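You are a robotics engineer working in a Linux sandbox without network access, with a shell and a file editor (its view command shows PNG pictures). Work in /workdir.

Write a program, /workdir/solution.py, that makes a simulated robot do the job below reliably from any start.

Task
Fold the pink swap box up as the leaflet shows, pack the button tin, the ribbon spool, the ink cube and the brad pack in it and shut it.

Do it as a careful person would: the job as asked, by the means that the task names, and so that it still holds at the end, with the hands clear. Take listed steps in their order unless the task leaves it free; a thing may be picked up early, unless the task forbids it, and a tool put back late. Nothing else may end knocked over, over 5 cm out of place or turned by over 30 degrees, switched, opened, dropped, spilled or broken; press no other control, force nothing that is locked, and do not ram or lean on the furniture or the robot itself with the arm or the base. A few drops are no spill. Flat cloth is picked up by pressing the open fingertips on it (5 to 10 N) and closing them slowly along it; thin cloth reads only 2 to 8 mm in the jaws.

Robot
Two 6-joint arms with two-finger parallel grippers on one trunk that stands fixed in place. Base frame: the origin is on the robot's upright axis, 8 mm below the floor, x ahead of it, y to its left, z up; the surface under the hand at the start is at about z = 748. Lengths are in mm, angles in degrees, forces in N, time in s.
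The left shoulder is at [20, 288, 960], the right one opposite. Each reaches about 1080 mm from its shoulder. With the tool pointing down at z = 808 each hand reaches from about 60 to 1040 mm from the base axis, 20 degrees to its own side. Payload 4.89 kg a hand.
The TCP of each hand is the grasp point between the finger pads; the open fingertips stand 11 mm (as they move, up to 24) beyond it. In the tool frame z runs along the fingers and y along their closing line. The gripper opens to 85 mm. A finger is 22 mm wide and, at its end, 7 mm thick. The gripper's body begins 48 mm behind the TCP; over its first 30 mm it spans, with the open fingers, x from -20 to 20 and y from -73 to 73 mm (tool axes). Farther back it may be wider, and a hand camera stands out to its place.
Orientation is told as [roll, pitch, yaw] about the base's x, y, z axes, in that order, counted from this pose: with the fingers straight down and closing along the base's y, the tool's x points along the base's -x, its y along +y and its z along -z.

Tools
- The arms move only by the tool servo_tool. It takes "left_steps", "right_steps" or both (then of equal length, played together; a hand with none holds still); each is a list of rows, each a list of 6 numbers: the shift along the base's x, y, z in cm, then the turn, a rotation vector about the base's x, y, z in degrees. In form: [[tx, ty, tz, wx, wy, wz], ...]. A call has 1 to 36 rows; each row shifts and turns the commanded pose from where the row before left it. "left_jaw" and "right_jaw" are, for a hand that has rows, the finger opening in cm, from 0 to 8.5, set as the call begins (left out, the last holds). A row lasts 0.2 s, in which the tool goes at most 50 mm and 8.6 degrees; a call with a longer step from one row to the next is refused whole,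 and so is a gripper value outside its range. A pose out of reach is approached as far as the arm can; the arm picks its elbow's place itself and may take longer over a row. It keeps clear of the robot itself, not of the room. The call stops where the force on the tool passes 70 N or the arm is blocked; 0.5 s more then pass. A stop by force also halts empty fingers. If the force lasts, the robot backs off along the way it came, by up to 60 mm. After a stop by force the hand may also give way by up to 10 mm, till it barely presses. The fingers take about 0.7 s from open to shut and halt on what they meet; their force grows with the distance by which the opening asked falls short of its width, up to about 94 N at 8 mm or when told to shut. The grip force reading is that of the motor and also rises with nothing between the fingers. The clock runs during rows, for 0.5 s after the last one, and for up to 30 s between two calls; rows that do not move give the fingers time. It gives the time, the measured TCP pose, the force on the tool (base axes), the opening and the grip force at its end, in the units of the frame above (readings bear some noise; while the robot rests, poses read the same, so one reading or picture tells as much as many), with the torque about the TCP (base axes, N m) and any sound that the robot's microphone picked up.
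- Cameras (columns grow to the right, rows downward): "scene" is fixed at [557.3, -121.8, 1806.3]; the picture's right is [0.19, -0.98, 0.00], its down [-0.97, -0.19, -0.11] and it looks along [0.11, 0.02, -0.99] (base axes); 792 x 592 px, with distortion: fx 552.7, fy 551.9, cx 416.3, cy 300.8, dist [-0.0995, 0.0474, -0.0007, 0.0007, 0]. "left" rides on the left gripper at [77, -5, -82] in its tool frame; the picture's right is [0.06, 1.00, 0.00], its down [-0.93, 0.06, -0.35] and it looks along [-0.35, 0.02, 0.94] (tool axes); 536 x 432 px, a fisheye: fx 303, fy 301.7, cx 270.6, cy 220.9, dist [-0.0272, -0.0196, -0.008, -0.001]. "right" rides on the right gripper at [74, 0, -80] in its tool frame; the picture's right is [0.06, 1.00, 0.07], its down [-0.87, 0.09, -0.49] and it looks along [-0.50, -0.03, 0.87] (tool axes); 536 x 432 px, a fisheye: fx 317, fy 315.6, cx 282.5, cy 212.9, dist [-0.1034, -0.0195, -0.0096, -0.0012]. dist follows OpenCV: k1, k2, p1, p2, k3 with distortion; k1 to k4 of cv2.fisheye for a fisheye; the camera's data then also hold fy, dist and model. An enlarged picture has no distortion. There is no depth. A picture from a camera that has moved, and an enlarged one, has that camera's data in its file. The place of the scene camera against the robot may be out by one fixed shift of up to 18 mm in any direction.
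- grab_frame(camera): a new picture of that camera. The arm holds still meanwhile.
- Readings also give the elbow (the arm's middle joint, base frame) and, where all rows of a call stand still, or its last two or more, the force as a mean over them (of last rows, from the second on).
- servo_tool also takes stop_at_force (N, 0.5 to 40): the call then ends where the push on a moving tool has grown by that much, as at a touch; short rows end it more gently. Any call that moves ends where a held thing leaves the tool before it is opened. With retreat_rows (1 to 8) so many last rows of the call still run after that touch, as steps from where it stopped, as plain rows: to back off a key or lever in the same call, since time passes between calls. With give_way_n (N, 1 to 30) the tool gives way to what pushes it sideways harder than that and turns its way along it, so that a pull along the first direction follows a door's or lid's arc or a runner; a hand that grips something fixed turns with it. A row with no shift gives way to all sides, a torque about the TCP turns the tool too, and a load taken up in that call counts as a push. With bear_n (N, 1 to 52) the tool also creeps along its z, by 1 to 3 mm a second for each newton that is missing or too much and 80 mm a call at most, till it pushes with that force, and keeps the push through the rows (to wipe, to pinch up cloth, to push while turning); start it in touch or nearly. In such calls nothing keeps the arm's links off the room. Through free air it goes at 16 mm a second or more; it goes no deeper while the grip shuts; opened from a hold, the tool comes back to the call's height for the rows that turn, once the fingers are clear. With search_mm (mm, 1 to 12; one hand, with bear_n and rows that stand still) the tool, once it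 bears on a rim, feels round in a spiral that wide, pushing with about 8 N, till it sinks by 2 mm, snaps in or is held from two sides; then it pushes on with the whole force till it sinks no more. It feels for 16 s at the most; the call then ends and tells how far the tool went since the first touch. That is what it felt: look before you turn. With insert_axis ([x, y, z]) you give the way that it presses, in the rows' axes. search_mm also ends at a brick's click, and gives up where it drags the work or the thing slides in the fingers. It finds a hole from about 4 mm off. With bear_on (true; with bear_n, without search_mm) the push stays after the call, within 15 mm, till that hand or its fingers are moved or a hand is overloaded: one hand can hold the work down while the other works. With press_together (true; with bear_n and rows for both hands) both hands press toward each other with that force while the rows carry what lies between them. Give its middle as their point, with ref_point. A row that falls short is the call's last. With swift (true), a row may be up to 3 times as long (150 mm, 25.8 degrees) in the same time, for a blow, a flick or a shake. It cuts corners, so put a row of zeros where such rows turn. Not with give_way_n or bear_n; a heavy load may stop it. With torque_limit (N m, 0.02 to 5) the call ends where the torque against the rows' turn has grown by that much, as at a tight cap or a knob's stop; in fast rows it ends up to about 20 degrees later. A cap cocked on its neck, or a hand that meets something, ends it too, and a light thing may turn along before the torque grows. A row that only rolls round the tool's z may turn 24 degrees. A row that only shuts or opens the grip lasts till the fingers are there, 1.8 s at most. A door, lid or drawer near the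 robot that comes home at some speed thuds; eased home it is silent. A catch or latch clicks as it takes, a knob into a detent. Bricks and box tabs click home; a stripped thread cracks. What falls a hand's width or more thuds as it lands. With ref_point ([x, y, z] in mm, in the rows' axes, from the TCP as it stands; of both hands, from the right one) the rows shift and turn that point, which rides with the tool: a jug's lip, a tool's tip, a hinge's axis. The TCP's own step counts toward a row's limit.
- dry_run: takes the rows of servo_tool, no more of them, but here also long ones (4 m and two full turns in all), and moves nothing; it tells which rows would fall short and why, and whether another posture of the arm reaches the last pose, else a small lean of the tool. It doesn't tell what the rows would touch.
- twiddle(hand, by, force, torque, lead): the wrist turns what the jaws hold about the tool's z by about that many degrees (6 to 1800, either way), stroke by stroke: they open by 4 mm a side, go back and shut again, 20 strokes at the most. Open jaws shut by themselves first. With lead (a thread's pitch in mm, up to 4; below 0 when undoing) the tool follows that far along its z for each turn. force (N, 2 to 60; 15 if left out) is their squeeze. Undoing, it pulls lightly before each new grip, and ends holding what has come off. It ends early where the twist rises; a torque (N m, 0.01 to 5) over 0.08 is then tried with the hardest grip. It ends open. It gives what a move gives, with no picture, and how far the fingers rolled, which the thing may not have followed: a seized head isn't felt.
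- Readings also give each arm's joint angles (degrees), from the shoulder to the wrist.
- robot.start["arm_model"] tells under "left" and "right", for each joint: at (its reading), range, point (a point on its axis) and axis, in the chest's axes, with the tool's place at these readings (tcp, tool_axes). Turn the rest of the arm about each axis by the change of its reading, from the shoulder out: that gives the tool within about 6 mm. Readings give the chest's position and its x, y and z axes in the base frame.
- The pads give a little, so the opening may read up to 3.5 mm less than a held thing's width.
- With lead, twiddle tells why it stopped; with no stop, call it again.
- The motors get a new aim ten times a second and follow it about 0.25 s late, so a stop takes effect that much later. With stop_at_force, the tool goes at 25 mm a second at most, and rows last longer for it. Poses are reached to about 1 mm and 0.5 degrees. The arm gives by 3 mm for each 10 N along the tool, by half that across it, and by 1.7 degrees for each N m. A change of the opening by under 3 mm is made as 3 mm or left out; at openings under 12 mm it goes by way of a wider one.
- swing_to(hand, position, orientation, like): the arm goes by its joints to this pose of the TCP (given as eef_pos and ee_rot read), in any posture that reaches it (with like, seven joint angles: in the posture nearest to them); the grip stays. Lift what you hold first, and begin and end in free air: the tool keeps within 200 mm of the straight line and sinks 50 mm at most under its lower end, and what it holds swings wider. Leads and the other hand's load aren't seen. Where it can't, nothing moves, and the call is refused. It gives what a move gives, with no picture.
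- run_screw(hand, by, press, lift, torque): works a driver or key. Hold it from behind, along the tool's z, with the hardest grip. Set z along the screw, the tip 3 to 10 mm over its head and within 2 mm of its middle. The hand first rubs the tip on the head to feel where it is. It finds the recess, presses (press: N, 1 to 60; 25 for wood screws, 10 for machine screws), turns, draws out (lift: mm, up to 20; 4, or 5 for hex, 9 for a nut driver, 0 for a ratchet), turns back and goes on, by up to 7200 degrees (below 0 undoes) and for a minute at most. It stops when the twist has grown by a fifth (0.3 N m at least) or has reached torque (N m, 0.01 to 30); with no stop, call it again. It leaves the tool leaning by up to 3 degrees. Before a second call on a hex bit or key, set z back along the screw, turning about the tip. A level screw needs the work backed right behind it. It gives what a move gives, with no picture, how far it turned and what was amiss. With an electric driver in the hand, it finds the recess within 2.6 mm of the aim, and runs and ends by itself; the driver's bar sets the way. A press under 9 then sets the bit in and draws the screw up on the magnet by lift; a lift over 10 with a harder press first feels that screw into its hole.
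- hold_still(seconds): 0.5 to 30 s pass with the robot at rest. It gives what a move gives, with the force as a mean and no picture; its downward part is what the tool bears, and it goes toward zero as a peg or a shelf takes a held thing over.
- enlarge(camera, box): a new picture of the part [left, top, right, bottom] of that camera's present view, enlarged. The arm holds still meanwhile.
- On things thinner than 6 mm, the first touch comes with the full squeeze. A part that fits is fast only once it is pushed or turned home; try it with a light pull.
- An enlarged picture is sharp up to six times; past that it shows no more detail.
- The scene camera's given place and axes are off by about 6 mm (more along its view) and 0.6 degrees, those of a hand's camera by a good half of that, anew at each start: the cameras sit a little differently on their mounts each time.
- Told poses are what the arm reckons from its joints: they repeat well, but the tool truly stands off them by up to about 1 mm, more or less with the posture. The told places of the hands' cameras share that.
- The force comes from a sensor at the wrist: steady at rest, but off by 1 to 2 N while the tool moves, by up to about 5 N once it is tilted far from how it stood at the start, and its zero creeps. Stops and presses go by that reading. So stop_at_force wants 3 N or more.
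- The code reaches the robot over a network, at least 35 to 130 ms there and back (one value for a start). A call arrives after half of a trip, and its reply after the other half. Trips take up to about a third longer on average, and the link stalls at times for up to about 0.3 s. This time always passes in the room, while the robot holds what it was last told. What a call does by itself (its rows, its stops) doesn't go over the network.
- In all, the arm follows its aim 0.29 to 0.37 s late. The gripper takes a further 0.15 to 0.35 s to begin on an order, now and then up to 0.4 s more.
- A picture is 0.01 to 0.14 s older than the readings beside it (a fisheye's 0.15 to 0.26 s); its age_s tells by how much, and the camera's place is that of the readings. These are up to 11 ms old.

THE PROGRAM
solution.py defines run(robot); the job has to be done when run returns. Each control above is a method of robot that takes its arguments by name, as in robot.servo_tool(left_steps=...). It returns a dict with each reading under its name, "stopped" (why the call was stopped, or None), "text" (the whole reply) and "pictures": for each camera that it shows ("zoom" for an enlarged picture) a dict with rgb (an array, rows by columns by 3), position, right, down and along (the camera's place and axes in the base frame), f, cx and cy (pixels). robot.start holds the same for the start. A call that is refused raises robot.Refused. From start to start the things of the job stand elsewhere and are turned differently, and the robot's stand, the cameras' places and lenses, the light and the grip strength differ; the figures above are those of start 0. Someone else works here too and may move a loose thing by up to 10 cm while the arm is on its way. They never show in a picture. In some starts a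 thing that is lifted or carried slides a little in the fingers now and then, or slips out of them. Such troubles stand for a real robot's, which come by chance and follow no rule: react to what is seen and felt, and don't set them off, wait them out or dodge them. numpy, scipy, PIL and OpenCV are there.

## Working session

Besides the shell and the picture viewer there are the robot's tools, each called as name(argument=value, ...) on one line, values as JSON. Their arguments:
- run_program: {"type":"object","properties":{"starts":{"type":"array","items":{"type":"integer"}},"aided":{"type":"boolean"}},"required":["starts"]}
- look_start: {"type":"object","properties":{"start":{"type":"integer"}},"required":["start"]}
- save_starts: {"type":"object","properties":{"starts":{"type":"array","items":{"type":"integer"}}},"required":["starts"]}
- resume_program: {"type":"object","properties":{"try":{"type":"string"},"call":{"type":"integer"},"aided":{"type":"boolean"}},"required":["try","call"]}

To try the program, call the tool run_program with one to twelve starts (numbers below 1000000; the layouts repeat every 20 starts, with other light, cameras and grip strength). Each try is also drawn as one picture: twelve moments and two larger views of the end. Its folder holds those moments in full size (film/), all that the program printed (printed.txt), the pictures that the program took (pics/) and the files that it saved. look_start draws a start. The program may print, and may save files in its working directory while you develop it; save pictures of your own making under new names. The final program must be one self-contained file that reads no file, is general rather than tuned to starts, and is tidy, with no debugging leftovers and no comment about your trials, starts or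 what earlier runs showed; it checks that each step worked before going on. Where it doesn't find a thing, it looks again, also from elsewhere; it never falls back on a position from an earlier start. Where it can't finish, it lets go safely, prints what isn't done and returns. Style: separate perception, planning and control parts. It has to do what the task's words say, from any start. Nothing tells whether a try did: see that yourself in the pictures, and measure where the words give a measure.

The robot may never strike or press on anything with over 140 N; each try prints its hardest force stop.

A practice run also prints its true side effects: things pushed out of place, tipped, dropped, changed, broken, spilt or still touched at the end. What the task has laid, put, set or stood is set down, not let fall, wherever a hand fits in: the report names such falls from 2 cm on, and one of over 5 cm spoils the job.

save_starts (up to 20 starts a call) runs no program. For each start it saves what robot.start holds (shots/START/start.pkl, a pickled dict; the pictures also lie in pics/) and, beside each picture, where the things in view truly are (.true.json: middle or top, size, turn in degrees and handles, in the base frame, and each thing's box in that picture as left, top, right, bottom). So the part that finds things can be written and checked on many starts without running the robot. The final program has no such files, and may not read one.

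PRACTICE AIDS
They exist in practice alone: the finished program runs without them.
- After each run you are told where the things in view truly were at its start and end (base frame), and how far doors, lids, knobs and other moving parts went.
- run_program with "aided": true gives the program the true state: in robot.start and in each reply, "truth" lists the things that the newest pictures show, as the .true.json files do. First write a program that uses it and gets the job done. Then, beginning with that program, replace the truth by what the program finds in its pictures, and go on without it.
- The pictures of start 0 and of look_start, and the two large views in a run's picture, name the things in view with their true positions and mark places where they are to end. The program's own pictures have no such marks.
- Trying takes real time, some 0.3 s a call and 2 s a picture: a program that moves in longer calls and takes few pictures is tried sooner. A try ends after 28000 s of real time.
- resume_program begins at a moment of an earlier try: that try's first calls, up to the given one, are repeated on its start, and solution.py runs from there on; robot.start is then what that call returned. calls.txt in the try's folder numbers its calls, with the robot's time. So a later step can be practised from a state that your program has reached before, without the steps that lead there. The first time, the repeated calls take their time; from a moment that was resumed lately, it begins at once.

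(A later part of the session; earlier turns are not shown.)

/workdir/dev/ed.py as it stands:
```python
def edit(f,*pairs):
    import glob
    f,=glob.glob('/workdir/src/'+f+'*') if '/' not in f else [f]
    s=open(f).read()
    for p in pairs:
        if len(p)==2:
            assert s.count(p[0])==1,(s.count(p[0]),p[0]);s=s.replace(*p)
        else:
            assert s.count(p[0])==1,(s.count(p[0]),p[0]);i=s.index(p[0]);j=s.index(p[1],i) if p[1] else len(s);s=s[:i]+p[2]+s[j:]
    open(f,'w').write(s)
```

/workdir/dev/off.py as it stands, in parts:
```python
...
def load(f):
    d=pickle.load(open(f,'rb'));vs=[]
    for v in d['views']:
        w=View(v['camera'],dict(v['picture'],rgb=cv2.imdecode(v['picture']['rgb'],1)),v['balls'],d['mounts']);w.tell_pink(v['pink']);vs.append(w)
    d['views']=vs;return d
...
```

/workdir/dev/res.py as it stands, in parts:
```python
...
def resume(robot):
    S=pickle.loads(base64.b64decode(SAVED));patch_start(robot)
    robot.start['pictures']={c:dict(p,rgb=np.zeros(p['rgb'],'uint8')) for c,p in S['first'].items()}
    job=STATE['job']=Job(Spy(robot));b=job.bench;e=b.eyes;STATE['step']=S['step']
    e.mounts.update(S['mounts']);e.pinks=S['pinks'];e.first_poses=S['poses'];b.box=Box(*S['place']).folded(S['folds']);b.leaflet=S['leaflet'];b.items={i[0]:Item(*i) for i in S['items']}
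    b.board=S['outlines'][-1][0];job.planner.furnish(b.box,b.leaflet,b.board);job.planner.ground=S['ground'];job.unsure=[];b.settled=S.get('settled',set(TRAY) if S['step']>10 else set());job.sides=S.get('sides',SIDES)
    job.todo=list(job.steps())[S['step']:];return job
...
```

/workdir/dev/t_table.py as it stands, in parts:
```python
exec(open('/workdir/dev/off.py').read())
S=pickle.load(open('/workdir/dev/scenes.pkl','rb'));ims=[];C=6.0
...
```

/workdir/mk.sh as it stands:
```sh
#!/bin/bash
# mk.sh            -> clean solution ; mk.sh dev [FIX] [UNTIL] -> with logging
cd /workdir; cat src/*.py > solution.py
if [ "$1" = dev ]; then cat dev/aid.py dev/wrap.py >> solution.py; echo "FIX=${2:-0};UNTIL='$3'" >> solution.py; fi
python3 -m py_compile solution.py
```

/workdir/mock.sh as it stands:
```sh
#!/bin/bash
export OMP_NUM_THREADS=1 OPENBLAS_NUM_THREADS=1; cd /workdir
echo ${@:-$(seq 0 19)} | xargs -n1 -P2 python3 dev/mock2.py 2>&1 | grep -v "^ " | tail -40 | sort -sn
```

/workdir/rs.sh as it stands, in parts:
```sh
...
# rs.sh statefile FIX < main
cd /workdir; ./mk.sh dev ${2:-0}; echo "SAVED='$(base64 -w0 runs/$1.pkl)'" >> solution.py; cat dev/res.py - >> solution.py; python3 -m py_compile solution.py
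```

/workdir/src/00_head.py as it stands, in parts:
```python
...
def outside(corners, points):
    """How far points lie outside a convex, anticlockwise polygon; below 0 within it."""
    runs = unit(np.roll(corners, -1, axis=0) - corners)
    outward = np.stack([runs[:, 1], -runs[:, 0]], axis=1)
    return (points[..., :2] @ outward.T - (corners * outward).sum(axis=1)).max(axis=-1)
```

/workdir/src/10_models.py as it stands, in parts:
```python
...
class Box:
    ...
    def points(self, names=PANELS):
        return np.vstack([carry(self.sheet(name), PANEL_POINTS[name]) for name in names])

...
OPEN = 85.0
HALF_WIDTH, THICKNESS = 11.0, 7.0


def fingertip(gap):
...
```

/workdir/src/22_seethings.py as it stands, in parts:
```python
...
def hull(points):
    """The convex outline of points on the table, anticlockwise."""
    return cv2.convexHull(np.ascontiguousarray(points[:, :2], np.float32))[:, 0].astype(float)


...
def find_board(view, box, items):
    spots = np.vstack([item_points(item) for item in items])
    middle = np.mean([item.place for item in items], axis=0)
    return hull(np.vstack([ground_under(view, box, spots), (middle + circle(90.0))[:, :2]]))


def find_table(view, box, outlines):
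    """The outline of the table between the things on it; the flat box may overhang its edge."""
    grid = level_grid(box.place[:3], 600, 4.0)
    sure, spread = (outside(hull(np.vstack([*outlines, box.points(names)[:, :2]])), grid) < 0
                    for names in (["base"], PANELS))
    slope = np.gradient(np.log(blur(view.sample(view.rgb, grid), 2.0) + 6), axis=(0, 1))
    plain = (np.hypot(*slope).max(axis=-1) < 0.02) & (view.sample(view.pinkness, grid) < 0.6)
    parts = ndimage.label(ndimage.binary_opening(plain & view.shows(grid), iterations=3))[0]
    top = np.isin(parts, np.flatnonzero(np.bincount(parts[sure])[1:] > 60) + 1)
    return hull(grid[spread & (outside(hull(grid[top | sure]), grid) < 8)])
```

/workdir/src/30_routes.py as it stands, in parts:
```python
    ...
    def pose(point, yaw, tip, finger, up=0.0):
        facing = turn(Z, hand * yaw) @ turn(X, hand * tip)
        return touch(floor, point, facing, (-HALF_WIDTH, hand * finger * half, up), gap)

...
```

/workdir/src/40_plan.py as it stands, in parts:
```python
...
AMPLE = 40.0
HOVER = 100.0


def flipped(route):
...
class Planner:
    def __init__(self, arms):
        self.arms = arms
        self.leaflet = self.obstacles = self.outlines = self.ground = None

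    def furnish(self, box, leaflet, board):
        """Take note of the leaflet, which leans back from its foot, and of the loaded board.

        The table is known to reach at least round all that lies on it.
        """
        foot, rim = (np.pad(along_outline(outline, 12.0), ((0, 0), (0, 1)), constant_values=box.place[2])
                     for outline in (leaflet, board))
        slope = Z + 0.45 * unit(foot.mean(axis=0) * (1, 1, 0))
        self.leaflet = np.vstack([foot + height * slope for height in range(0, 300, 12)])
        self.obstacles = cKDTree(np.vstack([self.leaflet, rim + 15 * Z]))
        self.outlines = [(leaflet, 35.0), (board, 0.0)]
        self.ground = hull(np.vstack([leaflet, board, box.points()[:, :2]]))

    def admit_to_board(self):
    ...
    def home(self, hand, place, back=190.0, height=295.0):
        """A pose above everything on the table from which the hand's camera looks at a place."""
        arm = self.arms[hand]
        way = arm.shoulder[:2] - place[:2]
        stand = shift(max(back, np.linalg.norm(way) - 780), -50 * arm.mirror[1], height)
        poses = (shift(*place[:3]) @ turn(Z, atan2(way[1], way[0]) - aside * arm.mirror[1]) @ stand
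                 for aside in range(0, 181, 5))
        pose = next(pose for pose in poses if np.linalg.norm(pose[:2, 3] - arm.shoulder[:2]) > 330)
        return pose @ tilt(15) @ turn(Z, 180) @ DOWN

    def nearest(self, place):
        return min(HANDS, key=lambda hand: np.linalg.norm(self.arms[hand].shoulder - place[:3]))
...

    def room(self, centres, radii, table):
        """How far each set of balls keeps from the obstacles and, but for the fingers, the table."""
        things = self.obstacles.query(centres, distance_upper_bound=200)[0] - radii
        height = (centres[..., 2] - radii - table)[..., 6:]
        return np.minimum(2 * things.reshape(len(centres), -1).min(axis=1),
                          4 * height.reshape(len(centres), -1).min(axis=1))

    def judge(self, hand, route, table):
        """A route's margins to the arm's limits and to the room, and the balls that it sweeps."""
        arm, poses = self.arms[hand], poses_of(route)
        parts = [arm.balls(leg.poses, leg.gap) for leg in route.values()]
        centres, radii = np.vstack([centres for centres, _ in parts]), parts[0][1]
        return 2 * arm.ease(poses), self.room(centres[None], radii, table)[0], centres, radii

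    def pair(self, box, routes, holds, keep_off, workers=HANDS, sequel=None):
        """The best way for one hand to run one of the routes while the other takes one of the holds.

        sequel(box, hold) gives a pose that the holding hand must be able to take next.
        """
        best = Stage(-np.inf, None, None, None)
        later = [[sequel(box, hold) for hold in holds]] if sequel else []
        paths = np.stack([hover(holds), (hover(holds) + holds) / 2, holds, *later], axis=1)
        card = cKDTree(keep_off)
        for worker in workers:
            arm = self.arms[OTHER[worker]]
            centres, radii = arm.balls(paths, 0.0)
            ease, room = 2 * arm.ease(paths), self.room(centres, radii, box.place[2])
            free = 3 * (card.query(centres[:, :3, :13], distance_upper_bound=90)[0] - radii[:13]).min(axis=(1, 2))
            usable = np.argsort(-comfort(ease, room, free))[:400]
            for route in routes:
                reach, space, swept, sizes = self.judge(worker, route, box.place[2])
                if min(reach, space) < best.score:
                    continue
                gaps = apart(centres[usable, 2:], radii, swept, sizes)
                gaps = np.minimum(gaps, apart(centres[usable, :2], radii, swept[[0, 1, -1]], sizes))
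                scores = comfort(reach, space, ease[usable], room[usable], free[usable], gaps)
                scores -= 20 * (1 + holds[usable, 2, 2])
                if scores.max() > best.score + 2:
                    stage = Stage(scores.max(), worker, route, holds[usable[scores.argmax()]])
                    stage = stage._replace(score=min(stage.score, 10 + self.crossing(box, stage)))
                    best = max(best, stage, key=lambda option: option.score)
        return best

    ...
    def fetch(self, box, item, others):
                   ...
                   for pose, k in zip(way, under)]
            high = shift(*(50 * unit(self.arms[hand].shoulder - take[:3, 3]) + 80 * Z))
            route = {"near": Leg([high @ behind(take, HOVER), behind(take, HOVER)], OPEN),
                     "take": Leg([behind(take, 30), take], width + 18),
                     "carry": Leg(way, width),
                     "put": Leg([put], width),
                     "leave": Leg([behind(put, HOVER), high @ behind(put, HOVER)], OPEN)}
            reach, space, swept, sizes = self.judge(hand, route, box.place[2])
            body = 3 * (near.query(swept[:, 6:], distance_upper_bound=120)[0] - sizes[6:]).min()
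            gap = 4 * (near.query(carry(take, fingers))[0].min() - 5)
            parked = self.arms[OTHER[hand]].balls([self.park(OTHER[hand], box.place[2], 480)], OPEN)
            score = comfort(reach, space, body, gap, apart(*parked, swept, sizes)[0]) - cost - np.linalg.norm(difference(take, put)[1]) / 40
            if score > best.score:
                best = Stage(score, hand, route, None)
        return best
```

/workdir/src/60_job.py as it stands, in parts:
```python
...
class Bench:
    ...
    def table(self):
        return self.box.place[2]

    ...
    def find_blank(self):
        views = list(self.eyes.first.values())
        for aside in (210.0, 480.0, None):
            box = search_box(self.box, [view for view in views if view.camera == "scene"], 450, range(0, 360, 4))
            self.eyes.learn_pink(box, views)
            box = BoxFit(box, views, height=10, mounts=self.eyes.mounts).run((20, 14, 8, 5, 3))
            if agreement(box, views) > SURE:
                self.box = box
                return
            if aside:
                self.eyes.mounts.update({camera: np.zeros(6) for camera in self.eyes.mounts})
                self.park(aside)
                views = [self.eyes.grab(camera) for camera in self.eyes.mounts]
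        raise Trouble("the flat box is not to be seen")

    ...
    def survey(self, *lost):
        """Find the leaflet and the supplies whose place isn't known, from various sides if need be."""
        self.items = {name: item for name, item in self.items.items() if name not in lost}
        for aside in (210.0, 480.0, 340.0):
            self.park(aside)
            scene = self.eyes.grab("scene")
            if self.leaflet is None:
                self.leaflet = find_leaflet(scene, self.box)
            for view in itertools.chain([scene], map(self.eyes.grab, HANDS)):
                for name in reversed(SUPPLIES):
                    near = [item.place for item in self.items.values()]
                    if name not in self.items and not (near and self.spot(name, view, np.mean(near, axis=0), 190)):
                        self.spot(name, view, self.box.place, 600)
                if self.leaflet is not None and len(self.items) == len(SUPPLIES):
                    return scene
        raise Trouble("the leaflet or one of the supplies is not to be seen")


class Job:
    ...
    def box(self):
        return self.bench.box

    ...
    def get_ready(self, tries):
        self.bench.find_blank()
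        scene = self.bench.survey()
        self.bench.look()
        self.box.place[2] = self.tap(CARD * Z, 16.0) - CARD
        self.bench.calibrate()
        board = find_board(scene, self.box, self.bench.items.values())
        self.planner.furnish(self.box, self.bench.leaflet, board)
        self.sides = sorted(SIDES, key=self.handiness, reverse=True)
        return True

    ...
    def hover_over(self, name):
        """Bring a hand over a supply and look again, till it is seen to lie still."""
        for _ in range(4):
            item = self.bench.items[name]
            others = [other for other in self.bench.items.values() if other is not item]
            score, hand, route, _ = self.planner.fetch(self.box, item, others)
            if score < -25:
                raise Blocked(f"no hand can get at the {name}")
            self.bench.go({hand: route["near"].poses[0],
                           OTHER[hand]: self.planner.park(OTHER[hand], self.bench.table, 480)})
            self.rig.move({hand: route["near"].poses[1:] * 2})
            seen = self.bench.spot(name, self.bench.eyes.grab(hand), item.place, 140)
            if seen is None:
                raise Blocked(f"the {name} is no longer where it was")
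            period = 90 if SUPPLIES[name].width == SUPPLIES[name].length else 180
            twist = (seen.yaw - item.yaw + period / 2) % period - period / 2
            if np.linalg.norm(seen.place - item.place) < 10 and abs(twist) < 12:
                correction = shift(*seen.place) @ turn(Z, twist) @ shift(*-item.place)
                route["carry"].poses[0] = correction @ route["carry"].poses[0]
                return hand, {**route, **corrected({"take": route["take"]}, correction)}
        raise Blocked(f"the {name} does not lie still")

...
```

View /workdir/dev/m.png

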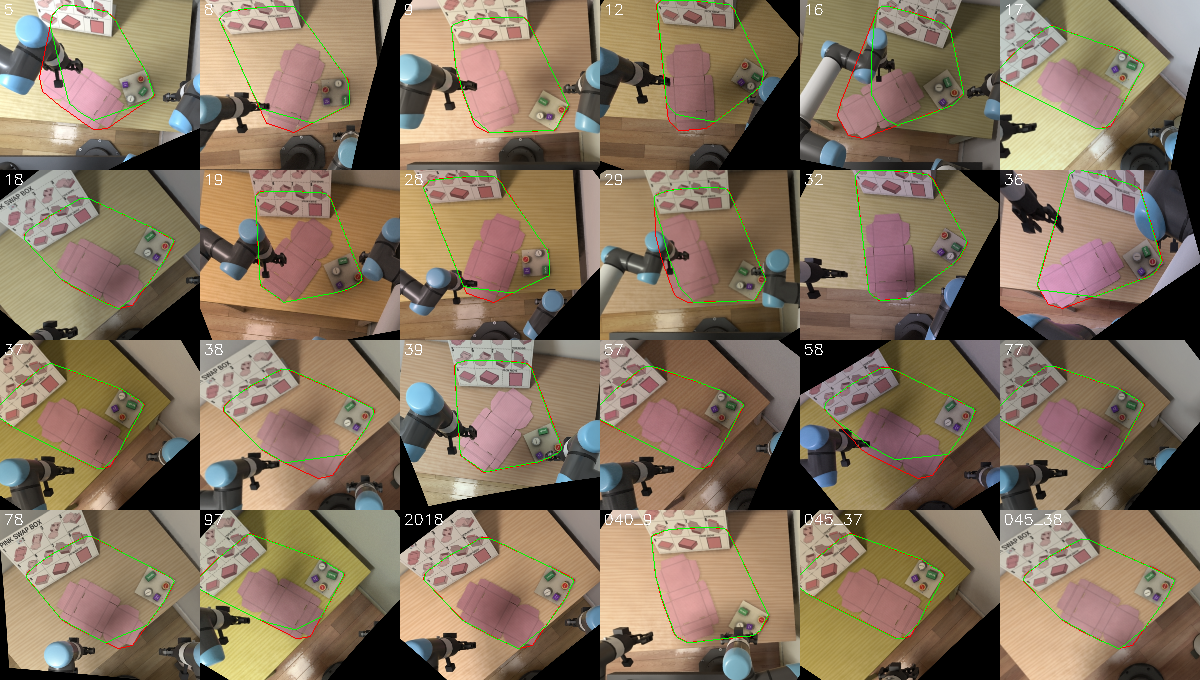

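```bash
cd /workdir && python3 - <<'E'
exec(open('dev/ed.py').read())
edit('22',('    sure, spread = (outside','    slope = np.gradient','''    depth = -outside(hull(np.vstack([*outlines, box.points()[:, :2]])), grid)
    sure = depth > 48
'''),('grid[spread & (outside','grid[(depth > 0) & (outside'))
edit('40',
('    def furnish(self','        foot, rim','''    def furnish(self, box, leaflet, board, ground):
        """Take note of the leaflet, which leans back from its foot, the loaded board and the table.

        There may be a wall beside the table, so the arms should not swing out much beyond these.
        """
'''),
('        self.ground = hull(np.vstack([leaflet, board, box.points()[:, :2]]))\n','''        self.ground = ground
        self.aisle = min(ground[:, 1].min() - 130, -590), max(ground[:, 1].max() + 130, 590)
'''),
('self.outlines = self.ground = None','self.outlines = self.ground = self.aisle = None'),
('''        pose = next(pose for pose in poses if np.linalg.norm(pose[:2, 3] - arm.shoulder[:2]) > 330)
''','''        pose = next(pose for pose in poses if np.linalg.norm(pose[:2, 3] - arm.shoulder[:2]) > 330)
        if abs(pose[1, 3]) > 470 and back > 200:
            return self.home(hand, place, back - 20, height)
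'''),
('    def room(self','    def judge(','''    def room(self, centres, radii, table):
        """How far each set of balls keeps from the obstacles, the aisle's sides and the table top."""
        things = self.obstacles.query(centres, distance_upper_bound=200)[0] - radii
        sides = np.minimum(centres[..., 1] - self.aisle[0], self.aisle[1] - centres[..., 1]) - radii
        height = (centres[..., 2] - radii - table)[..., FINGER_BALLS:]
        margins = 2 * things, AMPLE + sides / 2, 4 * height
        return np.min([margin.reshape(len(centres), -1).min(axis=1) for margin in margins], axis=0)

'''),
('swept[:, 6:], distance_upper_bound=120)[0] - sizes[6:]','swept, distance_upper_bound=120)[0] - sizes'),
('[0] - sizes).min()','[0] - sizes)[:, FINGER_BALLS:].min()'),
('centres[:, :3, :13], distance_upper_bound=90)[0] - radii[:13]','centres[:, :3, :HAND_BALLS], distance_upper_bound=90)[0] - radii[:HAND_BALLS]'),
('box.place[2], 480)','box.place[2], ASIDE)'),
('HOVER = 100.0\n','HOVER = 100.0\nASIDE = 440.0\n'))
edit('10',('HALF_WIDTH, THICKNESS = 11.0, 7.0\n','HALF_WIDTH, THICKNESS = 11.0, 7.0\nFINGER_BALLS, HAND_BALLS = 6, 13\n'))
edit('60',('(210.0, 480.0, None)','(210.0, ASIDE, None)'),('(210.0, 480.0, 340.0)','(210.0, ASIDE, 320.0)'),('self.bench.table, 480)','self.bench.table, ASIDE)'),
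('        board = find_board(scene','        self.sides = sorted','''        outlines = self.bench.leaflet, find_board(scene, self.box, self.bench.items.values())
        self.planner.furnish(self.box, *outlines, find_table(scene, self.box, outlines))
'''))
edit('dev/res.py',("job.planner.furnish(b.box,b.leaflet,b.board);job.planner.ground=S['ground']","job.planner.furnish(b.box,b.leaflet,b.board,S['ground'])"))
edit('dev/off.py',("job.planner.furnish(b.box,b.leaflet,b.board);job.planner.ground=S['ground']","job.planner.furnish(b.box,b.leaflet,b.board,S['ground'])"))
E
(timeout 560 ./mock.sh 5 6 8 9 12 14 16 17 18 19 | cut -c1-260); python3 - <<'E'
import pickle,numpy as np
for n in (5,6,8,9,12,14,16,17,18,19):
    D=pickle.load(open('/tmp/sw%d.pkl'%n,'rb'))
    e=min(((c[...,1]-r).min(),s) for s,h,sw,c,r,_,_ in D['sw']);print(n,round(e[0]),e[1],D['sw'][-1][5].round(),end=' | ')
E
./mk.sh dev
```

```text
5 l37 D[28 38] r35 l39 l39 r27 l38 l39 r38 r36 r21 l38 l39 S30 S-60 S60 Fr39 Fr39 Fr39 Fr38 l35 | t=461 calls=213 pics=67 cpu=34
6 l37 D[-14  -5] r35 l39 l39 l38 r38 l39 r38 l37 l21 D[ 24 -24] r38 r39 S45 S-135 S-90 !12{armsT: -5} Fr39 Fr39 Fr39 Fr39 l34 | t=474 calls=220 pics=70 cpu=32
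8 l37 D[-14  -5] r35 l39 l39 l37 r35 l39 r38 l37 l21 D[  5 -14] r38 r39 S45 S-135 S-75 Fr39 Fr40 Fr39 Fr37 l15 | t=471 calls=220 pics=70 cpu=30
9 l37 D[ 28 -10] l34 l38 l39 r38 l39 l38 r38 r36 l21 D[  8 -67] l38 l39 S-135 S150 S0 Fr38 Fr39 Fr38 Fr39 l32 | t=482 calls=220 pics=70 cpu=31
12 l37 r35 l39 l39 r38 r39 l39 r38 l25 l21 D[ 87 -65] r24 r38 S15 S-135 S0 Fr30 Fr39 Fr39 Fr39 r30 | t=465 calls=213 pics=67 cpu=32
14 l37 D[21  4] r35 l39 l39 r37 r39 l39 r38 D[-12  63] r27 r11 D[ -1 -54] l38 l38 S45 S-60 S45 Fr31 Fr37 Fr29 Fr35 l35 | t=493 calls=227 pics=73 cpu=35
16 l37 l35 r39 l39 l38 l39 r38 l38 D[14 26] r36 r21 D[ 52 -62] l38 l39 S-15 S150 S-135 Fr39 Fr38 Fr39 Fr37 l36 | t=484 calls=220 pics=70 cpu=28
17 l35 D[-29 -69] l21 r39 l39 r39 l39 l36 l29 r36 r21 l38 l39 S-255 S120 S135 Fl37 Fl40 Fl39 Fl39 l36 | t=481 calls=213 pics=67 cpu=25
18 l22 D[  7 175] l35 l39 r39 l39 r38 r38 l35 l37 l10 r39 r39 S105 S-60 S-15 Fr39 Fr38 Fr36 Fr23 r36 | t=467 calls=213 pics=67 cpu=27
19 l37 r35 l39 r37 l38 r38 l39 r38 l37 l21 D[  -8 -117] r38 r39 S15 S-75 S-30 Fr39 Fr39 Fr39 Fr38 r23 | t=470 calls=213 pics=67 cpu=35
5 -603 find the box [549. -38. 746. 355.] | 6 -583 pack the button tin [592. -45. 739.  71.] | 8 -583 find the box [ 575. -100.  751.   86.] | 9 -543 find the box [497.  46. 744. 305.] | 12 -604 pack the brad pack [ 591. -131.  742.  153.] | 14 -720 find the box [ 565. -165.  745.  334.] | 16 -570 pack the ribbon spool [619. -24. 746.  28.] | 17 -559 pack the brad pack [633. 303. 730. 330.] | 18 -517 find the box [688.  96. 732. 181.] | 19 -651 pack the ribbon spool [618. -44. 738. 144.] | 
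```

```bash
cd /workdir && ls && wc -l src/* && cat mk.sh q.sh p.sh
```

```text
__pycache__
dev
last.sh
mk.sh
mock.sh
p.sh
pics
q.sh
rs.sh
runs
shots
solution.py
src
start0
   111 src/00_head.py
   216 src/10_models.py
   104 src/20_see.py
   248 src/21_seebox.py
   134 src/22_seethings.py
   376 src/30_routes.py
   256 src/40_plan.py
   196 src/50_rig.py
    38 src/55_eyes.py
   499 src/60_job.py
  2178 total
#!/bin/bash
# mk.sh            -> clean solution ; mk.sh dev [FIX] [UNTIL] -> with logging
cd /workdir; cat src/*.py > solution.py
if [ "$1" = dev ]; then cat dev/aid.py dev/wrap.py >> solution.py; echo "FIX=${2:-0};UNTIL='$3'" >> solution.py; fi
python3 -m py_compile solution.py
#!/bin/bash
# condensed logs: only steps with retries / stops, plus key numbers
for s in "$@"; do d=$(ls -d /workdir/runs/*_start$s | sort -V | tail -1); python3 - $d <<'P'
import sys,re
d=sys.argv[1];t=re.sub(r' +',' ',open(d+'/log.txt').read()).replace('[ ','[');S=t.split('\n#')[1:]
print('==',d.split('/')[-1],open(d+'/printed.txt').read().strip()[:90])
head=lambda s:s.split(' t=')[0].strip()
for i,s in enumerate(S):
    nxt=head(S[i+1]) if i+1<len(S) else ''
    retry=re.fullmatch(r'(raise_side \d|(?!raise_side)[a-z_ ]+) \d',nxt)
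    odd=retry or 'BLOCKED' in s or 'None' in s or re.search(r'STOP@\d+ (?!.*left the tool)',s) or re.search(r'moved \[[^\]]*\d\d\.',s)
    if odd: print('#'+re.sub(r'\s*\n\s*',' ¶ ',s)[:900])
A=[float(x) for x in re.findall(r'\n L\d+[^\n]*? (0\.\d\d|1\.00) ',t)];G=[float(x) for x in re.findall(r' gl \S+ (\d\.\d\d)',t)]
print('  looks min',min(A,default=0),'glance min',min(G,default=0),'| squeezes',t.count(':squeeze'),'rocks',t.count('clasp+rock'),'| wings',re.findall(r'dwell \S+ \S+[^\n]*?([lr]w=1\d\d)',t),'| end',re.findall(r'\n L\d+([^\n]*)',t)[-1])
P
done
#!/bin/bash
d=$(ls -d /workdir/runs/*_start$1 | sort -V | tail -1); echo $d; grep -v '^ *$' $d/log.txt | sed 's/  */ /g;s/\[ /[/g' | cut -c1-${W:-400}
```

```bash
cd /workdir && cat src/60_job*
```

```text
# ======================================================================================
# The job
# ======================================================================================

WORK_AREA = 650.0, 0.0, 745.0
TRIES = 5
PIN = 32.0
ANY_FOLD = range(0, 126, 2)
SIDEWAYS = -45, 0, 45, 135, 180, 225
FRONT_AT_REST = {"front wall": 50.0, "wall top": 38.0}
LID_SCAN = {"back wall": range(0, 94, 3), "lid": range(-2, 100, 3)}


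class Bench:
    """What is known of the things on the table, kept up to date by looking."""

    def __init__(self, rig, planner):
        self.rig, self.planner, self.eyes = rig, planner, Eyes(rig)
        self.box, self.settled = Box(*WORK_AREA, 0.0), set()
        self.leaflet, self.items = None, {}

    @property
    def table(self):
        return self.box.place[2]

    def go(self, goals):
        self.rig.travel(goals, dict.fromkeys(goals, OPEN))

    def park(self, aside=210.0):
        self.go({hand: self.planner.park(hand, self.table, aside) for hand in HANDS})

    def find_blank(self):
        views = list(self.eyes.first.values())
        for aside in (210.0, ASIDE, None):
            box = search_box(self.box, [view for view in views if view.camera == "scene"], 450, range(0, 360, 4))
            self.eyes.learn_pink(box, views)
            box = BoxFit(box, views, height=10, mounts=self.eyes.mounts).run((20, 14, 8, 5, 3))
            if agreement(box, views) > SURE:
                self.box = box
                return
            if aside:
                self.eyes.mounts.update({camera: np.zeros(6) for camera in self.eyes.mounts})
                self.park(aside)
                views = [self.eyes.grab(camera) for camera in self.eyes.mounts]
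        raise Trouble("the flat box is not to be seen")

    def calibrate(self):
        """Learn how the cameras sit, from views of the blank with one hand turned both ways."""
        hand, views = self.planner.nearest(self.box.place), []
        for _ in range(3):
            views = self.look()
            for yaw in (-85, 85):
                self.go({hand: self.planner.overhead(hand, self.box.place, yaw),
                         OTHER[hand]: self.planner.home(OTHER[hand], self.box.place, 330)})
                views.append(self.eyes.grab(hand))
            self.eyes.learn_pink(self.box, views)
            before = dict(self.eyes.mounts)
            box = BoxFit(self.box, views, height=0.3, mounts=before).run((14, 8, 5, 3, 3))
            if min(agreement(box, [view]) for view in views) > SURE:
                self.box = box
                return
            self.eyes.mounts.update(before)
        raise Trouble("the cameras do not agree on where the box is")

    def look(self, *scans, hands=HANDS, back=190.0):
        """Measure the box anew, from farther off if the first pictures do not show it."""
        extremes = [{name: angles[end] for ranges in scans for name, angles in ranges.items()} for end in (0, -1)]
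        points = np.vstack([self.box.folded(folds).points()[::5] for folds in ({}, *extremes)])
        for farther, margin in ((0, 45.0), (90, 150.0), (200, 200.0)):
            self.go({hand: self.planner.home(hand, self.box.place, back + farther, 295 + farther / 3)
                     for hand in hands})
            around = (points[:, None] + circle(margin)).reshape(-1, 3)
            views = [self.eyes.grab(camera, around) for camera in ("scene", *hands)]
            found = track_box(self.box, views, scans, self.settled)
            if found:
                self.box = found
                return views
        raise Trouble("the box is not to be seen")

    def glance(self, hands):
        """A last look from where the hands are; gives the small correction that it calls for."""
        views, before = [self.eyes.grab(hand) for hand in hands], self.box.pose
        bent = [name for name, fold in self.box.folds.items() if abs(fold) > 10 and name not in self.settled]
        found = BoxFit(self.box, views, bent).run((5, 3))
        if agreement(found, views) < 0.4 or np.abs(found.place - self.box.place).max() > 5:
            raise Blocked("the box is no longer where it was")
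        self.box.place = found.place
        return found.pose @ inverse(before)

    def spot(self, name, view, centre, half):
        """Look for a supply about a place, and note where it is."""
        level = CARD if self.in_box(centre) else BOARD
        item = find_item(view, name, np.array([*centre[:2], self.table + level]), half)
        if item:
            self.items[name] = item
        return item

    def in_box(self, place):
        return bool(on_panel("base", carry(inverse(self.box.pose), place[:3])))

    def packed(self, name):
        return np.linalg.norm(self.items[name].place - slot(self.box, name)[:3, 3]) < 15

    def survey(self, *lost):
        """Find the leaflet and the supplies whose place isn't known, from various sides if need be."""
        self.items = {name: item for name, item in self.items.items() if name not in lost}
        for aside in (210.0, ASIDE, 320.0):
            self.park(aside)
            scene = self.eyes.grab("scene")
            if self.leaflet is None:
                self.leaflet = find_leaflet(scene, self.box)
            for view in itertools.chain([scene], map(self.eyes.grab, HANDS)):
                for name in reversed(SUPPLIES):
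                    near = [item.place for item in self.items.values()]
                    if name not in self.items and not (near and self.spot(name, view, np.mean(near, axis=0), 190)):
                        self.spot(name, view, self.box.place, 600)
                if self.leaflet is not None and len(self.items) == len(SUPPLIES):
                    return scene
        raise Trouble("the leaflet or one of the supplies is not to be seen")


class Job:
    def __init__(self, robot):
        self.rig = Rig(robot)
        self.planner = Planner(self.rig.arms)
        self.bench = Bench(self.rig, self.planner)
        self.sides, self.unsure = SIDES, []

    @property
    def box(self):
        return self.bench.box

    def expect(self, folds):
        self.bench.box = self.box.folded(folds)

    def steps(self):
        """Each step with its name; a step is given its count of earlier tries and tells if it is done."""
        yield "find the box", self.get_ready
        yield "raise one side", functools.partial(self.raise_side, 0)
        yield "raise the other side", functools.partial(self.raise_side, 1)
        for ear in EARS:
            yield f"fold in the {ear}", functools.partial(self.fold_ear, ear)
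        for side in SIDES:
            yield f"square the {side}", functools.partial(self.square_side, side)
        yield "raise the front wall", self.raise_front
        yield "lock the front wall over the ears", self.lock_front
        yield "raise the back wall", self.raise_back
        yield "fold the lid's wings and flap", self.shape_lid
        for name in SUPPLIES:
            yield f"pack the {name}", functools.partial(self.pack, name)
        yield "shut the box", self.shut

    def attempt(self, step):
        reason = "it did not come out right"
        for tries in range(TRIES):
            try:
                if step(tries):
                    return
            except Blocked as hitch:
                reason = str(hitch)
                self.rig.withdraw(self.bench.table)
                self.bench.look(*self.unsure)
        raise Trouble(reason)

    # ---- moves that several steps share

    def tap(self, spot, force):
        """Press a fingertip on a spot given in the box's axes; tells how high it is felt to lie."""
        hand, spot = self.planner.nearest(self.box.place), carry(self.box.pose, spot)
        pose = self.planner.overhead(hand, spot, 0, fingertip(0))
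        self.rig.travel({hand: above(pose, HOVER), OTHER[hand]: self.planner.home(OTHER[hand], spot, 330)},
                        {hand: 0.0})
        self.rig.press(hand, pose, force)
        height = self.rig.pose(hand)[2, 3] - fingertip(0)
        self.rig.move({hand: [above(pose, 5), above(pose, HOVER)]})
        return height

    def make_room(self, edge, *choices):
        """Slide the box, if need be, to where a panel's edge lies free and some routes are in reach."""
        move = self.planner.roomier(self.box, [edge], choices)
        routes = either_way(slide_routes(self.box, move))
        if not (move.any() and routes):
            return
        homes = {hand: self.planner.home(hand, self.box.place, 330) for hand in HANDS}
        score, hand, route, _ = max((self.planner.beside(self.box, routes, hand, homes[OTHER[hand]])
                                     for hand in HANDS), key=lambda stage: stage.score)
        if score > 0:
            self.bench.go({**homes, hand: route["near"].poses[0]})
            self.rig.follow(hand, corrected(route, self.bench.glance(HANDS)))
            self.bench.box = self.box.moved(*move[:2])
            self.bench.look()

    def take_places(self, routes, holds, keep_off, force=PIN, sequel=None):
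        """One hand pins the box down while the other comes to the start of the best route."""
        stage = self.planner.pair(self.box, either_way(routes), holds, keep_off, sequel=sequel)
        if stage.score < -12:
            raise Blocked("the arms have no room for it")
        worker, holder, first = stage.worker, OTHER[stage.worker], next(iter(stage.route.values()))
        self.rig.travel({worker: first.poses[0], holder: hover(stage.hold)},
                        {worker: first.gap, holder: 0.0})
        correction = self.bench.glance(HANDS)
        stage = stage._replace(route=corrected(stage.route, correction), hold=correction @ stage.hold)
        self.rig.press(holder, stage.hold, force)
        return stage

    def release(self, stage):
        self.rig.move({OTHER[stage.worker]: [above(stage.hold, 8), hover(stage.hold)]})

    def swept(self, *passing):
        return np.vstack([self.box.folded(folds).raised_points() for folds in ({}, *passing)])

    def work(self, routes, *passing):
        """Run one of the routes on the pinned box, whose panels pass through the given folds."""
        stage = self.take_places(routes, base_holds(self.box), self.swept(*passing))
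        self.rig.follow(stage.worker, stage.route)
        self.release(stage)
        return stage.worker

    def check(self, folds):
        self.expect(folds)
        self.bench.look(*self.unsure)
        return self.box.folds

    # ---- the steps

    def get_ready(self, tries):
        self.bench.find_blank()
        scene = self.bench.survey()
        self.bench.look()
        self.box.place[2] = self.tap(CARD * Z, 16.0) - CARD
        self.bench.calibrate()
        outlines = self.bench.leaflet, find_board(scene, self.box, self.bench.items.values())
        self.planner.furnish(self.box, *outlines, find_table(scene, self.box, outlines))
        self.sides = sorted(SIDES, key=self.handiness, reverse=True)
        return True

    def handiness(self, side):
        """How easily a side can be raised with the box where it is."""
        routes = list(side_routes(self.box, side, 167, 0.0))
        stage = self.planner.pair(self.box, either_way(routes), base_holds(self.box), self.swept({side: 160}))
        return min(stage.score, 20) - np.linalg.norm(self.planner.roomier(self.box, [side], [routes])) / 15

    def raise_side(self, index, tries):
        side = self.sides[index]
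        ears = family([side])[1:]
        self.unsure = [{side: ANY_FOLD}] + [{ear: range(-60, 40, 2)} for ear in ears]
        again = self.box.folds[side] > 60
        self.make_room(side, side_routes(self.box, side, 167, 0.0))
        self.work(side_routes(self.box, side, 167 + 3 * again, 6.0 + 4 * again), {side: 90}, {side: 160})
        return self.check({side: 93.0, **dict.fromkeys(ears, -40.0)})[side] > 88

    def fold_ear(self, ear, tries):
        self.unsure = [{ear: ANY_FOLD}]
        bend = 157 + 5 * (self.box.folds[ear] > 60)
        self.work(ear_routes(self.box, ear, bend), *({ear: fold} for fold in (90, 120, bend)))
        return self.check({ear: 89.0, PANELS[ear].parent: 85.0})[ear] > 82

    def square_side(self, side, tries):
        self.unsure = []
        if self.box.folds[side] < 89:
            self.work(side_routes(self.box, side, 99, 3.0))
            self.check({side: 90.0})
        return self.box.folds[side] > 86.5

    def raise_front(self, tries):
        self.unsure = [{"front wall": range(0, 96, 4), "wall top": range(0, 96, 4)}]
        self.make_room("inner wall", front_raise_routes(self.box), front_lock_routes(self.box.folded(FRONT_AT_REST)))
        self.work(front_raise_routes(self.box), {"front wall": 90}, {"front wall": 90, "wall top": 80})
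        return self.check(FRONT_AT_REST)["front wall"] > 35

    def lock_front(self, tries):
        self.unsure = [dict(zip(FRONT, (range(38, 96, 4), range(30, 96, 12), range(0, 100, 8))))]
        keep_off = self.swept(*(dict(zip(FRONT, (90, 90, fold))) for fold in (0, 45)))
        stage = self.take_places(front_lock_routes(self.box), base_holds(self.box, SIDEWAYS), keep_off, 22.0, tab_press)
        worker, helper = stage.worker, OTHER[stage.worker]
        self.rig.follow(worker, stage.route, "near", "roll", "turn")
        try:
            self.seat_tabs(stage)
        finally:
            self.rig.move({helper: [above(self.rig.aims[helper], 8), hover(self.rig.aims[helper])]})
            self.rig.follow(worker, stage.route, "open", "leave")
        locked = dict.fromkeys(FRONT, 90.0)
        if self.check(locked)["front wall"] < 84 or ("click" not in self.rig.heard and tries < 2):
            return False
        self.expect({**locked, **dict.fromkeys(SIDES + EARS[::2], 90.0)})
        self.bench.settled.update(TRAY)
        return True

    def seat_tabs(self, stage):
        """One hand squeezes the doubled wall flat, and eases its grip once the other bears on the top."""
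        worker, helper, press = stage.worker, OTHER[stage.worker], tab_press(self.box, stage.hold)
        self.rig.relax(helper, 5.0)
        for _ in range(3):
            self.rig.follow(worker, stage.route, "clasp", "rock")
            if self.rig.gap(worker) < 4 * CARD:
                break
        else:
            raise Blocked("the tabs wedge on the base")
        self.rig.move({helper: [above(stage.hold, 75), above(press, 20)]})
        for force in (30.0, 37.0, 44.0):
            self.rig.follow(worker, stage.route, "squeeze")
            self.rig.press(helper, press, force)
            self.rig.follow(worker, stage.route, "ease")
            self.rig.move({helper: [above(press, 10)]})
            if "click" in self.rig.heard:
                return

    def raise_back(self, tries):
        self.unsure = [{"back wall": range(0, 64, 2), "lid": range(-4, 50, 2)}]
        self.make_room("flap", back_routes(self.box))
        self.work(back_routes(self.box), {"back wall": 85, "lid": 15})
        self.check(LID_AT_REST)
        return self.box.reach("flap")[1] > 90

    def spin(self, hand, rate):
        pose, move = self.rig.aims[hand], self.planner.roomier(self.box, radius=170.0)
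        yaw = self.planner.spin(self.box, hand, pose, move, rate)
        self.rig.follow(hand, {"spin": spin_leg(self.box, pose, yaw, move)})
        self.bench.box = self.box.moved(*move[:2], yaw)

    def shape_lid(self, tries):
        """One hand holds the lid upright and turns the box so that the other can get at each wing."""
        self.unsure = [LID_SCAN] + [{name: ANY_FOLD} for name in (*WINGS, "flap")]
        if self.box.folds["flap"] < 40:
            hand = self.take_lid()
            try:
                self.look_past(hand)
                for wing in WINGS:
                    self.fold_wing(hand, wing)
            except Blocked:
                self.rig.withdraw(self.bench.table, [OTHER[hand]])
                self.rig.follow(hand, lid_release_route(self.box, self.rig.aims[hand]))
                raise
            self.fold_flap(hand)
        return self.check({**LID_AT_REST, "flap": 66.0})["flap"] >= 40

    def take_lid(self):
        """Pinch the upright lid, and pull the back wall square with it so that its crease is set.

        The wall is then let back to where its springs balance, with its foot just off the table.
        """
        stage = self.take_places(lid_routes(self.box), base_holds(self.box), self.swept(UPRIGHT))
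        hand, held = stage.worker, lid_raised(self.box, 90)
        self.rig.follow(hand, stage.route)
        if self.rig.gap(hand) < 1.0:
            raise Blocked("the fingers missed the lid")
        top = self.rig.tow(hand, wall_arc(held, self.rig.aims[hand], 90), 5.0)
        self.rig.wait(4.0)
        balance = 46 + held.folds["back wall"] / 4
        self.rig.move({hand: wall_arc(lid_upright(held, 90), above(top, 3), balance)}, stride=8.0)
        self.release(stage)
        self.bench.box = lid_upright(held, balance)
        return hand

    def look_past(self, hand, *scans):
        """Look with the free hand; the lid stands upright in the other, which tells how the back wall leans.

        From one side it can only be told whether a wing is folded at all.
        """
        about = {name: round(self.box.folds[name]) for name in UPRIGHT}
        nearby = {name: range(fold - 21, fold + 22, 3) for name, fold in about.items()}
        self.bench.look(nearby, *scans, hands=[OTHER[hand]], back=330)
        out = carry(inverse(self.box.hinge("back wall")), self.rig.pose(hand)[:3, 3])[0]
        wall = np.degrees(np.arccos(np.clip(out / PANELS["back wall"].length, 0, 0.95)))
        self.bench.box = lid_upright(self.box, wall)
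        self.expect({wing: 90.0 * (self.box.folds[wing] > 45) for wing in WINGS})

    def fold_wing(self, hand, wing):
        worker = OTHER[hand]

        def stage(box, pose):
            return self.planner.beside(box, either_way(wing_routes(box, wing)), worker, pose)

        def rate(box, pose):
            best = stage(box, pose)
            yield best.score
            yield self.planner.passage(box, worker, best.route["near"].poses[0], pose)

        for _ in range(2):
            if self.box.folds[wing]:
                break
            self.spin(hand, rate)
            route = stage(self.box, self.rig.aims[hand]).route
            self.rig.travel({worker: route["near"].poses[0]}, {worker: 0.0})
            self.rig.follow(worker, route)
            self.expect({wing: 91.0})
            self.look_past(hand, {wing: ANY_FOLD})
        if not self.box.folds[wing]:
            raise Blocked(f"the {wing} does not stay folded")

    def fold_flap(self, hand):
        def stage(box, pose):
            return self.planner.pair(box, [flap_bend_route(box, pose)], base_holds(box), box.raised_points(), [hand])

        def rate(box, pose):
            rest = lid_raised(box, 40).folded({"flap": 66.0})
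            yield self.planner.card_room(rest)
            best = stage(box, pose)
            yield best.score
            yield self.planner.passage(box, OTHER[hand], hover(best.hold), pose)
            yield self.planner.pair(rest, either_way(shut_routes(rest)), wall_holds(rest), np.zeros((0, 3))).score

        self.spin(hand, rate)
        self.look_past(hand)
        best = stage(self.box, self.rig.aims[hand])
        self.rig.travel({OTHER[hand]: hover(best.hold)}, {OTHER[hand]: 0.0})
        self.rig.press(OTHER[hand], best.hold, PIN)
        self.rig.follow(hand, best.route)
        self.release(best)

    def pack(self, name, tries):
        self.unsure = []
        self.planner.admit_to_board()
        if tries:
            self.bench.survey(name)
            if self.bench.packed(name):
                return True
        hand, route = self.hover_over(name)
        start, take = route["take"].poses
        self.rig.move({hand: [start] * 2}, {hand: route["take"].gap})
        if self.rig.lower(hand, take, 6.0):
            raise Blocked(f"the fingers met something on their way down to the {name}")
        self.rig.grip(hand, SUPPLIES[name].width)
        try:
            self.rig.move({hand: route["carry"].poses})
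            self.bench.glance(HANDS)
        except Blocked:
            self.rig.retrace(hand, route["carry"].poses)
            self.rig.set_down(hand, take)
            raise
        self.rig.set_down(hand, *route["put"].poses)
        self.rig.follow(hand, route, "leave")
        self.bench.spot(name, self.bench.eyes.grab(hand), slot(self.box, name)[:3, 3], 40)
        return self.bench.packed(name)

    def hover_over(self, name):
        """Bring a hand over a supply and look again, till it is seen to lie still."""
        for _ in range(4):
            item = self.bench.items[name]
            others = [other for other in self.bench.items.values() if other is not item]
            score, hand, route, _ = self.planner.fetch(self.box, item, others)
            if score < -25:
                raise Blocked(f"no hand can get at the {name}")
            self.bench.go({hand: route["near"].poses[0],
                           OTHER[hand]: self.planner.park(OTHER[hand], self.bench.table, ASIDE)})
            self.rig.move({hand: route["near"].poses[1:] * 2})
            seen = self.bench.spot(name, self.bench.eyes.grab(hand), item.place, 140)
            if seen is None:
                raise Blocked(f"the {name} is no longer where it was")
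            period = 90 if SUPPLIES[name].width == SUPPLIES[name].length else 180
            twist = (seen.yaw - item.yaw + period / 2) % period - period / 2
            if np.linalg.norm(seen.place - item.place) < 10 and abs(twist) < 12:
                correction = shift(*seen.place) @ turn(Z, twist) @ shift(*-item.place)
                route["carry"].poses[0] = correction @ route["carry"].poses[0]
                return hand, {**route, **corrected({"take": route["take"]}, correction)}
        raise Blocked(f"the {name} does not lie still")

    def shut(self, tries):
        self.unsure = [LID_SCAN]
        self.bench.settled.update((*WINGS, "flap"))
        self.bench.look()
        if self.box.folds["back wall"] + self.box.folds["lid"] < 150:
            self.tuck_lid_in()
        else:
            self.tap((0, -52, 53), 20.0)
        self.rig.wait(3.0)
        self.expect({"back wall": 88.0, "lid": 94.0})
        views = self.bench.look(LID_SCAN)
        folds = self.box.folds
        if folds["back wall"] > 75 and folds["lid"] > 65:
            folds["back wall"] = 88.0
            folds["lid"] = lid_fold(self.box, views)
        return folds["back wall"] + folds["lid"] > 178

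    def tuck_lid_in(self):
        stage = self.take_places(shut_routes(self.box), wall_holds(self.box), np.zeros((0, 3)), 14.0)
        lid, tuck = stage.route, tuck_route(self.box, stage.hold)
        worker, helper = stage.worker, OTHER[stage.worker]
        self.rig.follow(worker, lid, "near", "raise", "swing")
        self.rig.follow(helper, tuck, "near", "bend")
        self.rig.play({worker: lid["enter"].poses, helper: tuck["enter"].poses}, stop_at_force=25.0)
        self.rig.follow(helper, tuck, "away")
        self.rig.follow(worker, lid, "down")
        self.rig.follow(helper, tuck, "press")
        self.rig.follow(worker, lid, "leave")
        self.rig.follow(helper, tuck, "leave")


def run(robot):
    job = Job(robot)
    steps_left = list(job.steps())
    try:
        while steps_left:
            job.attempt(steps_left[0][1])
            steps_left.pop(0)
        print("The box is folded, packed and shut.")
    except (Trouble, Blocked, robot.Refused) as trouble:
        job.rig.withdraw(job.bench.table)
        print(f"Stopped: {trouble}. Not done: " + "; ".join(name for name, _ in steps_left) + ".")
```

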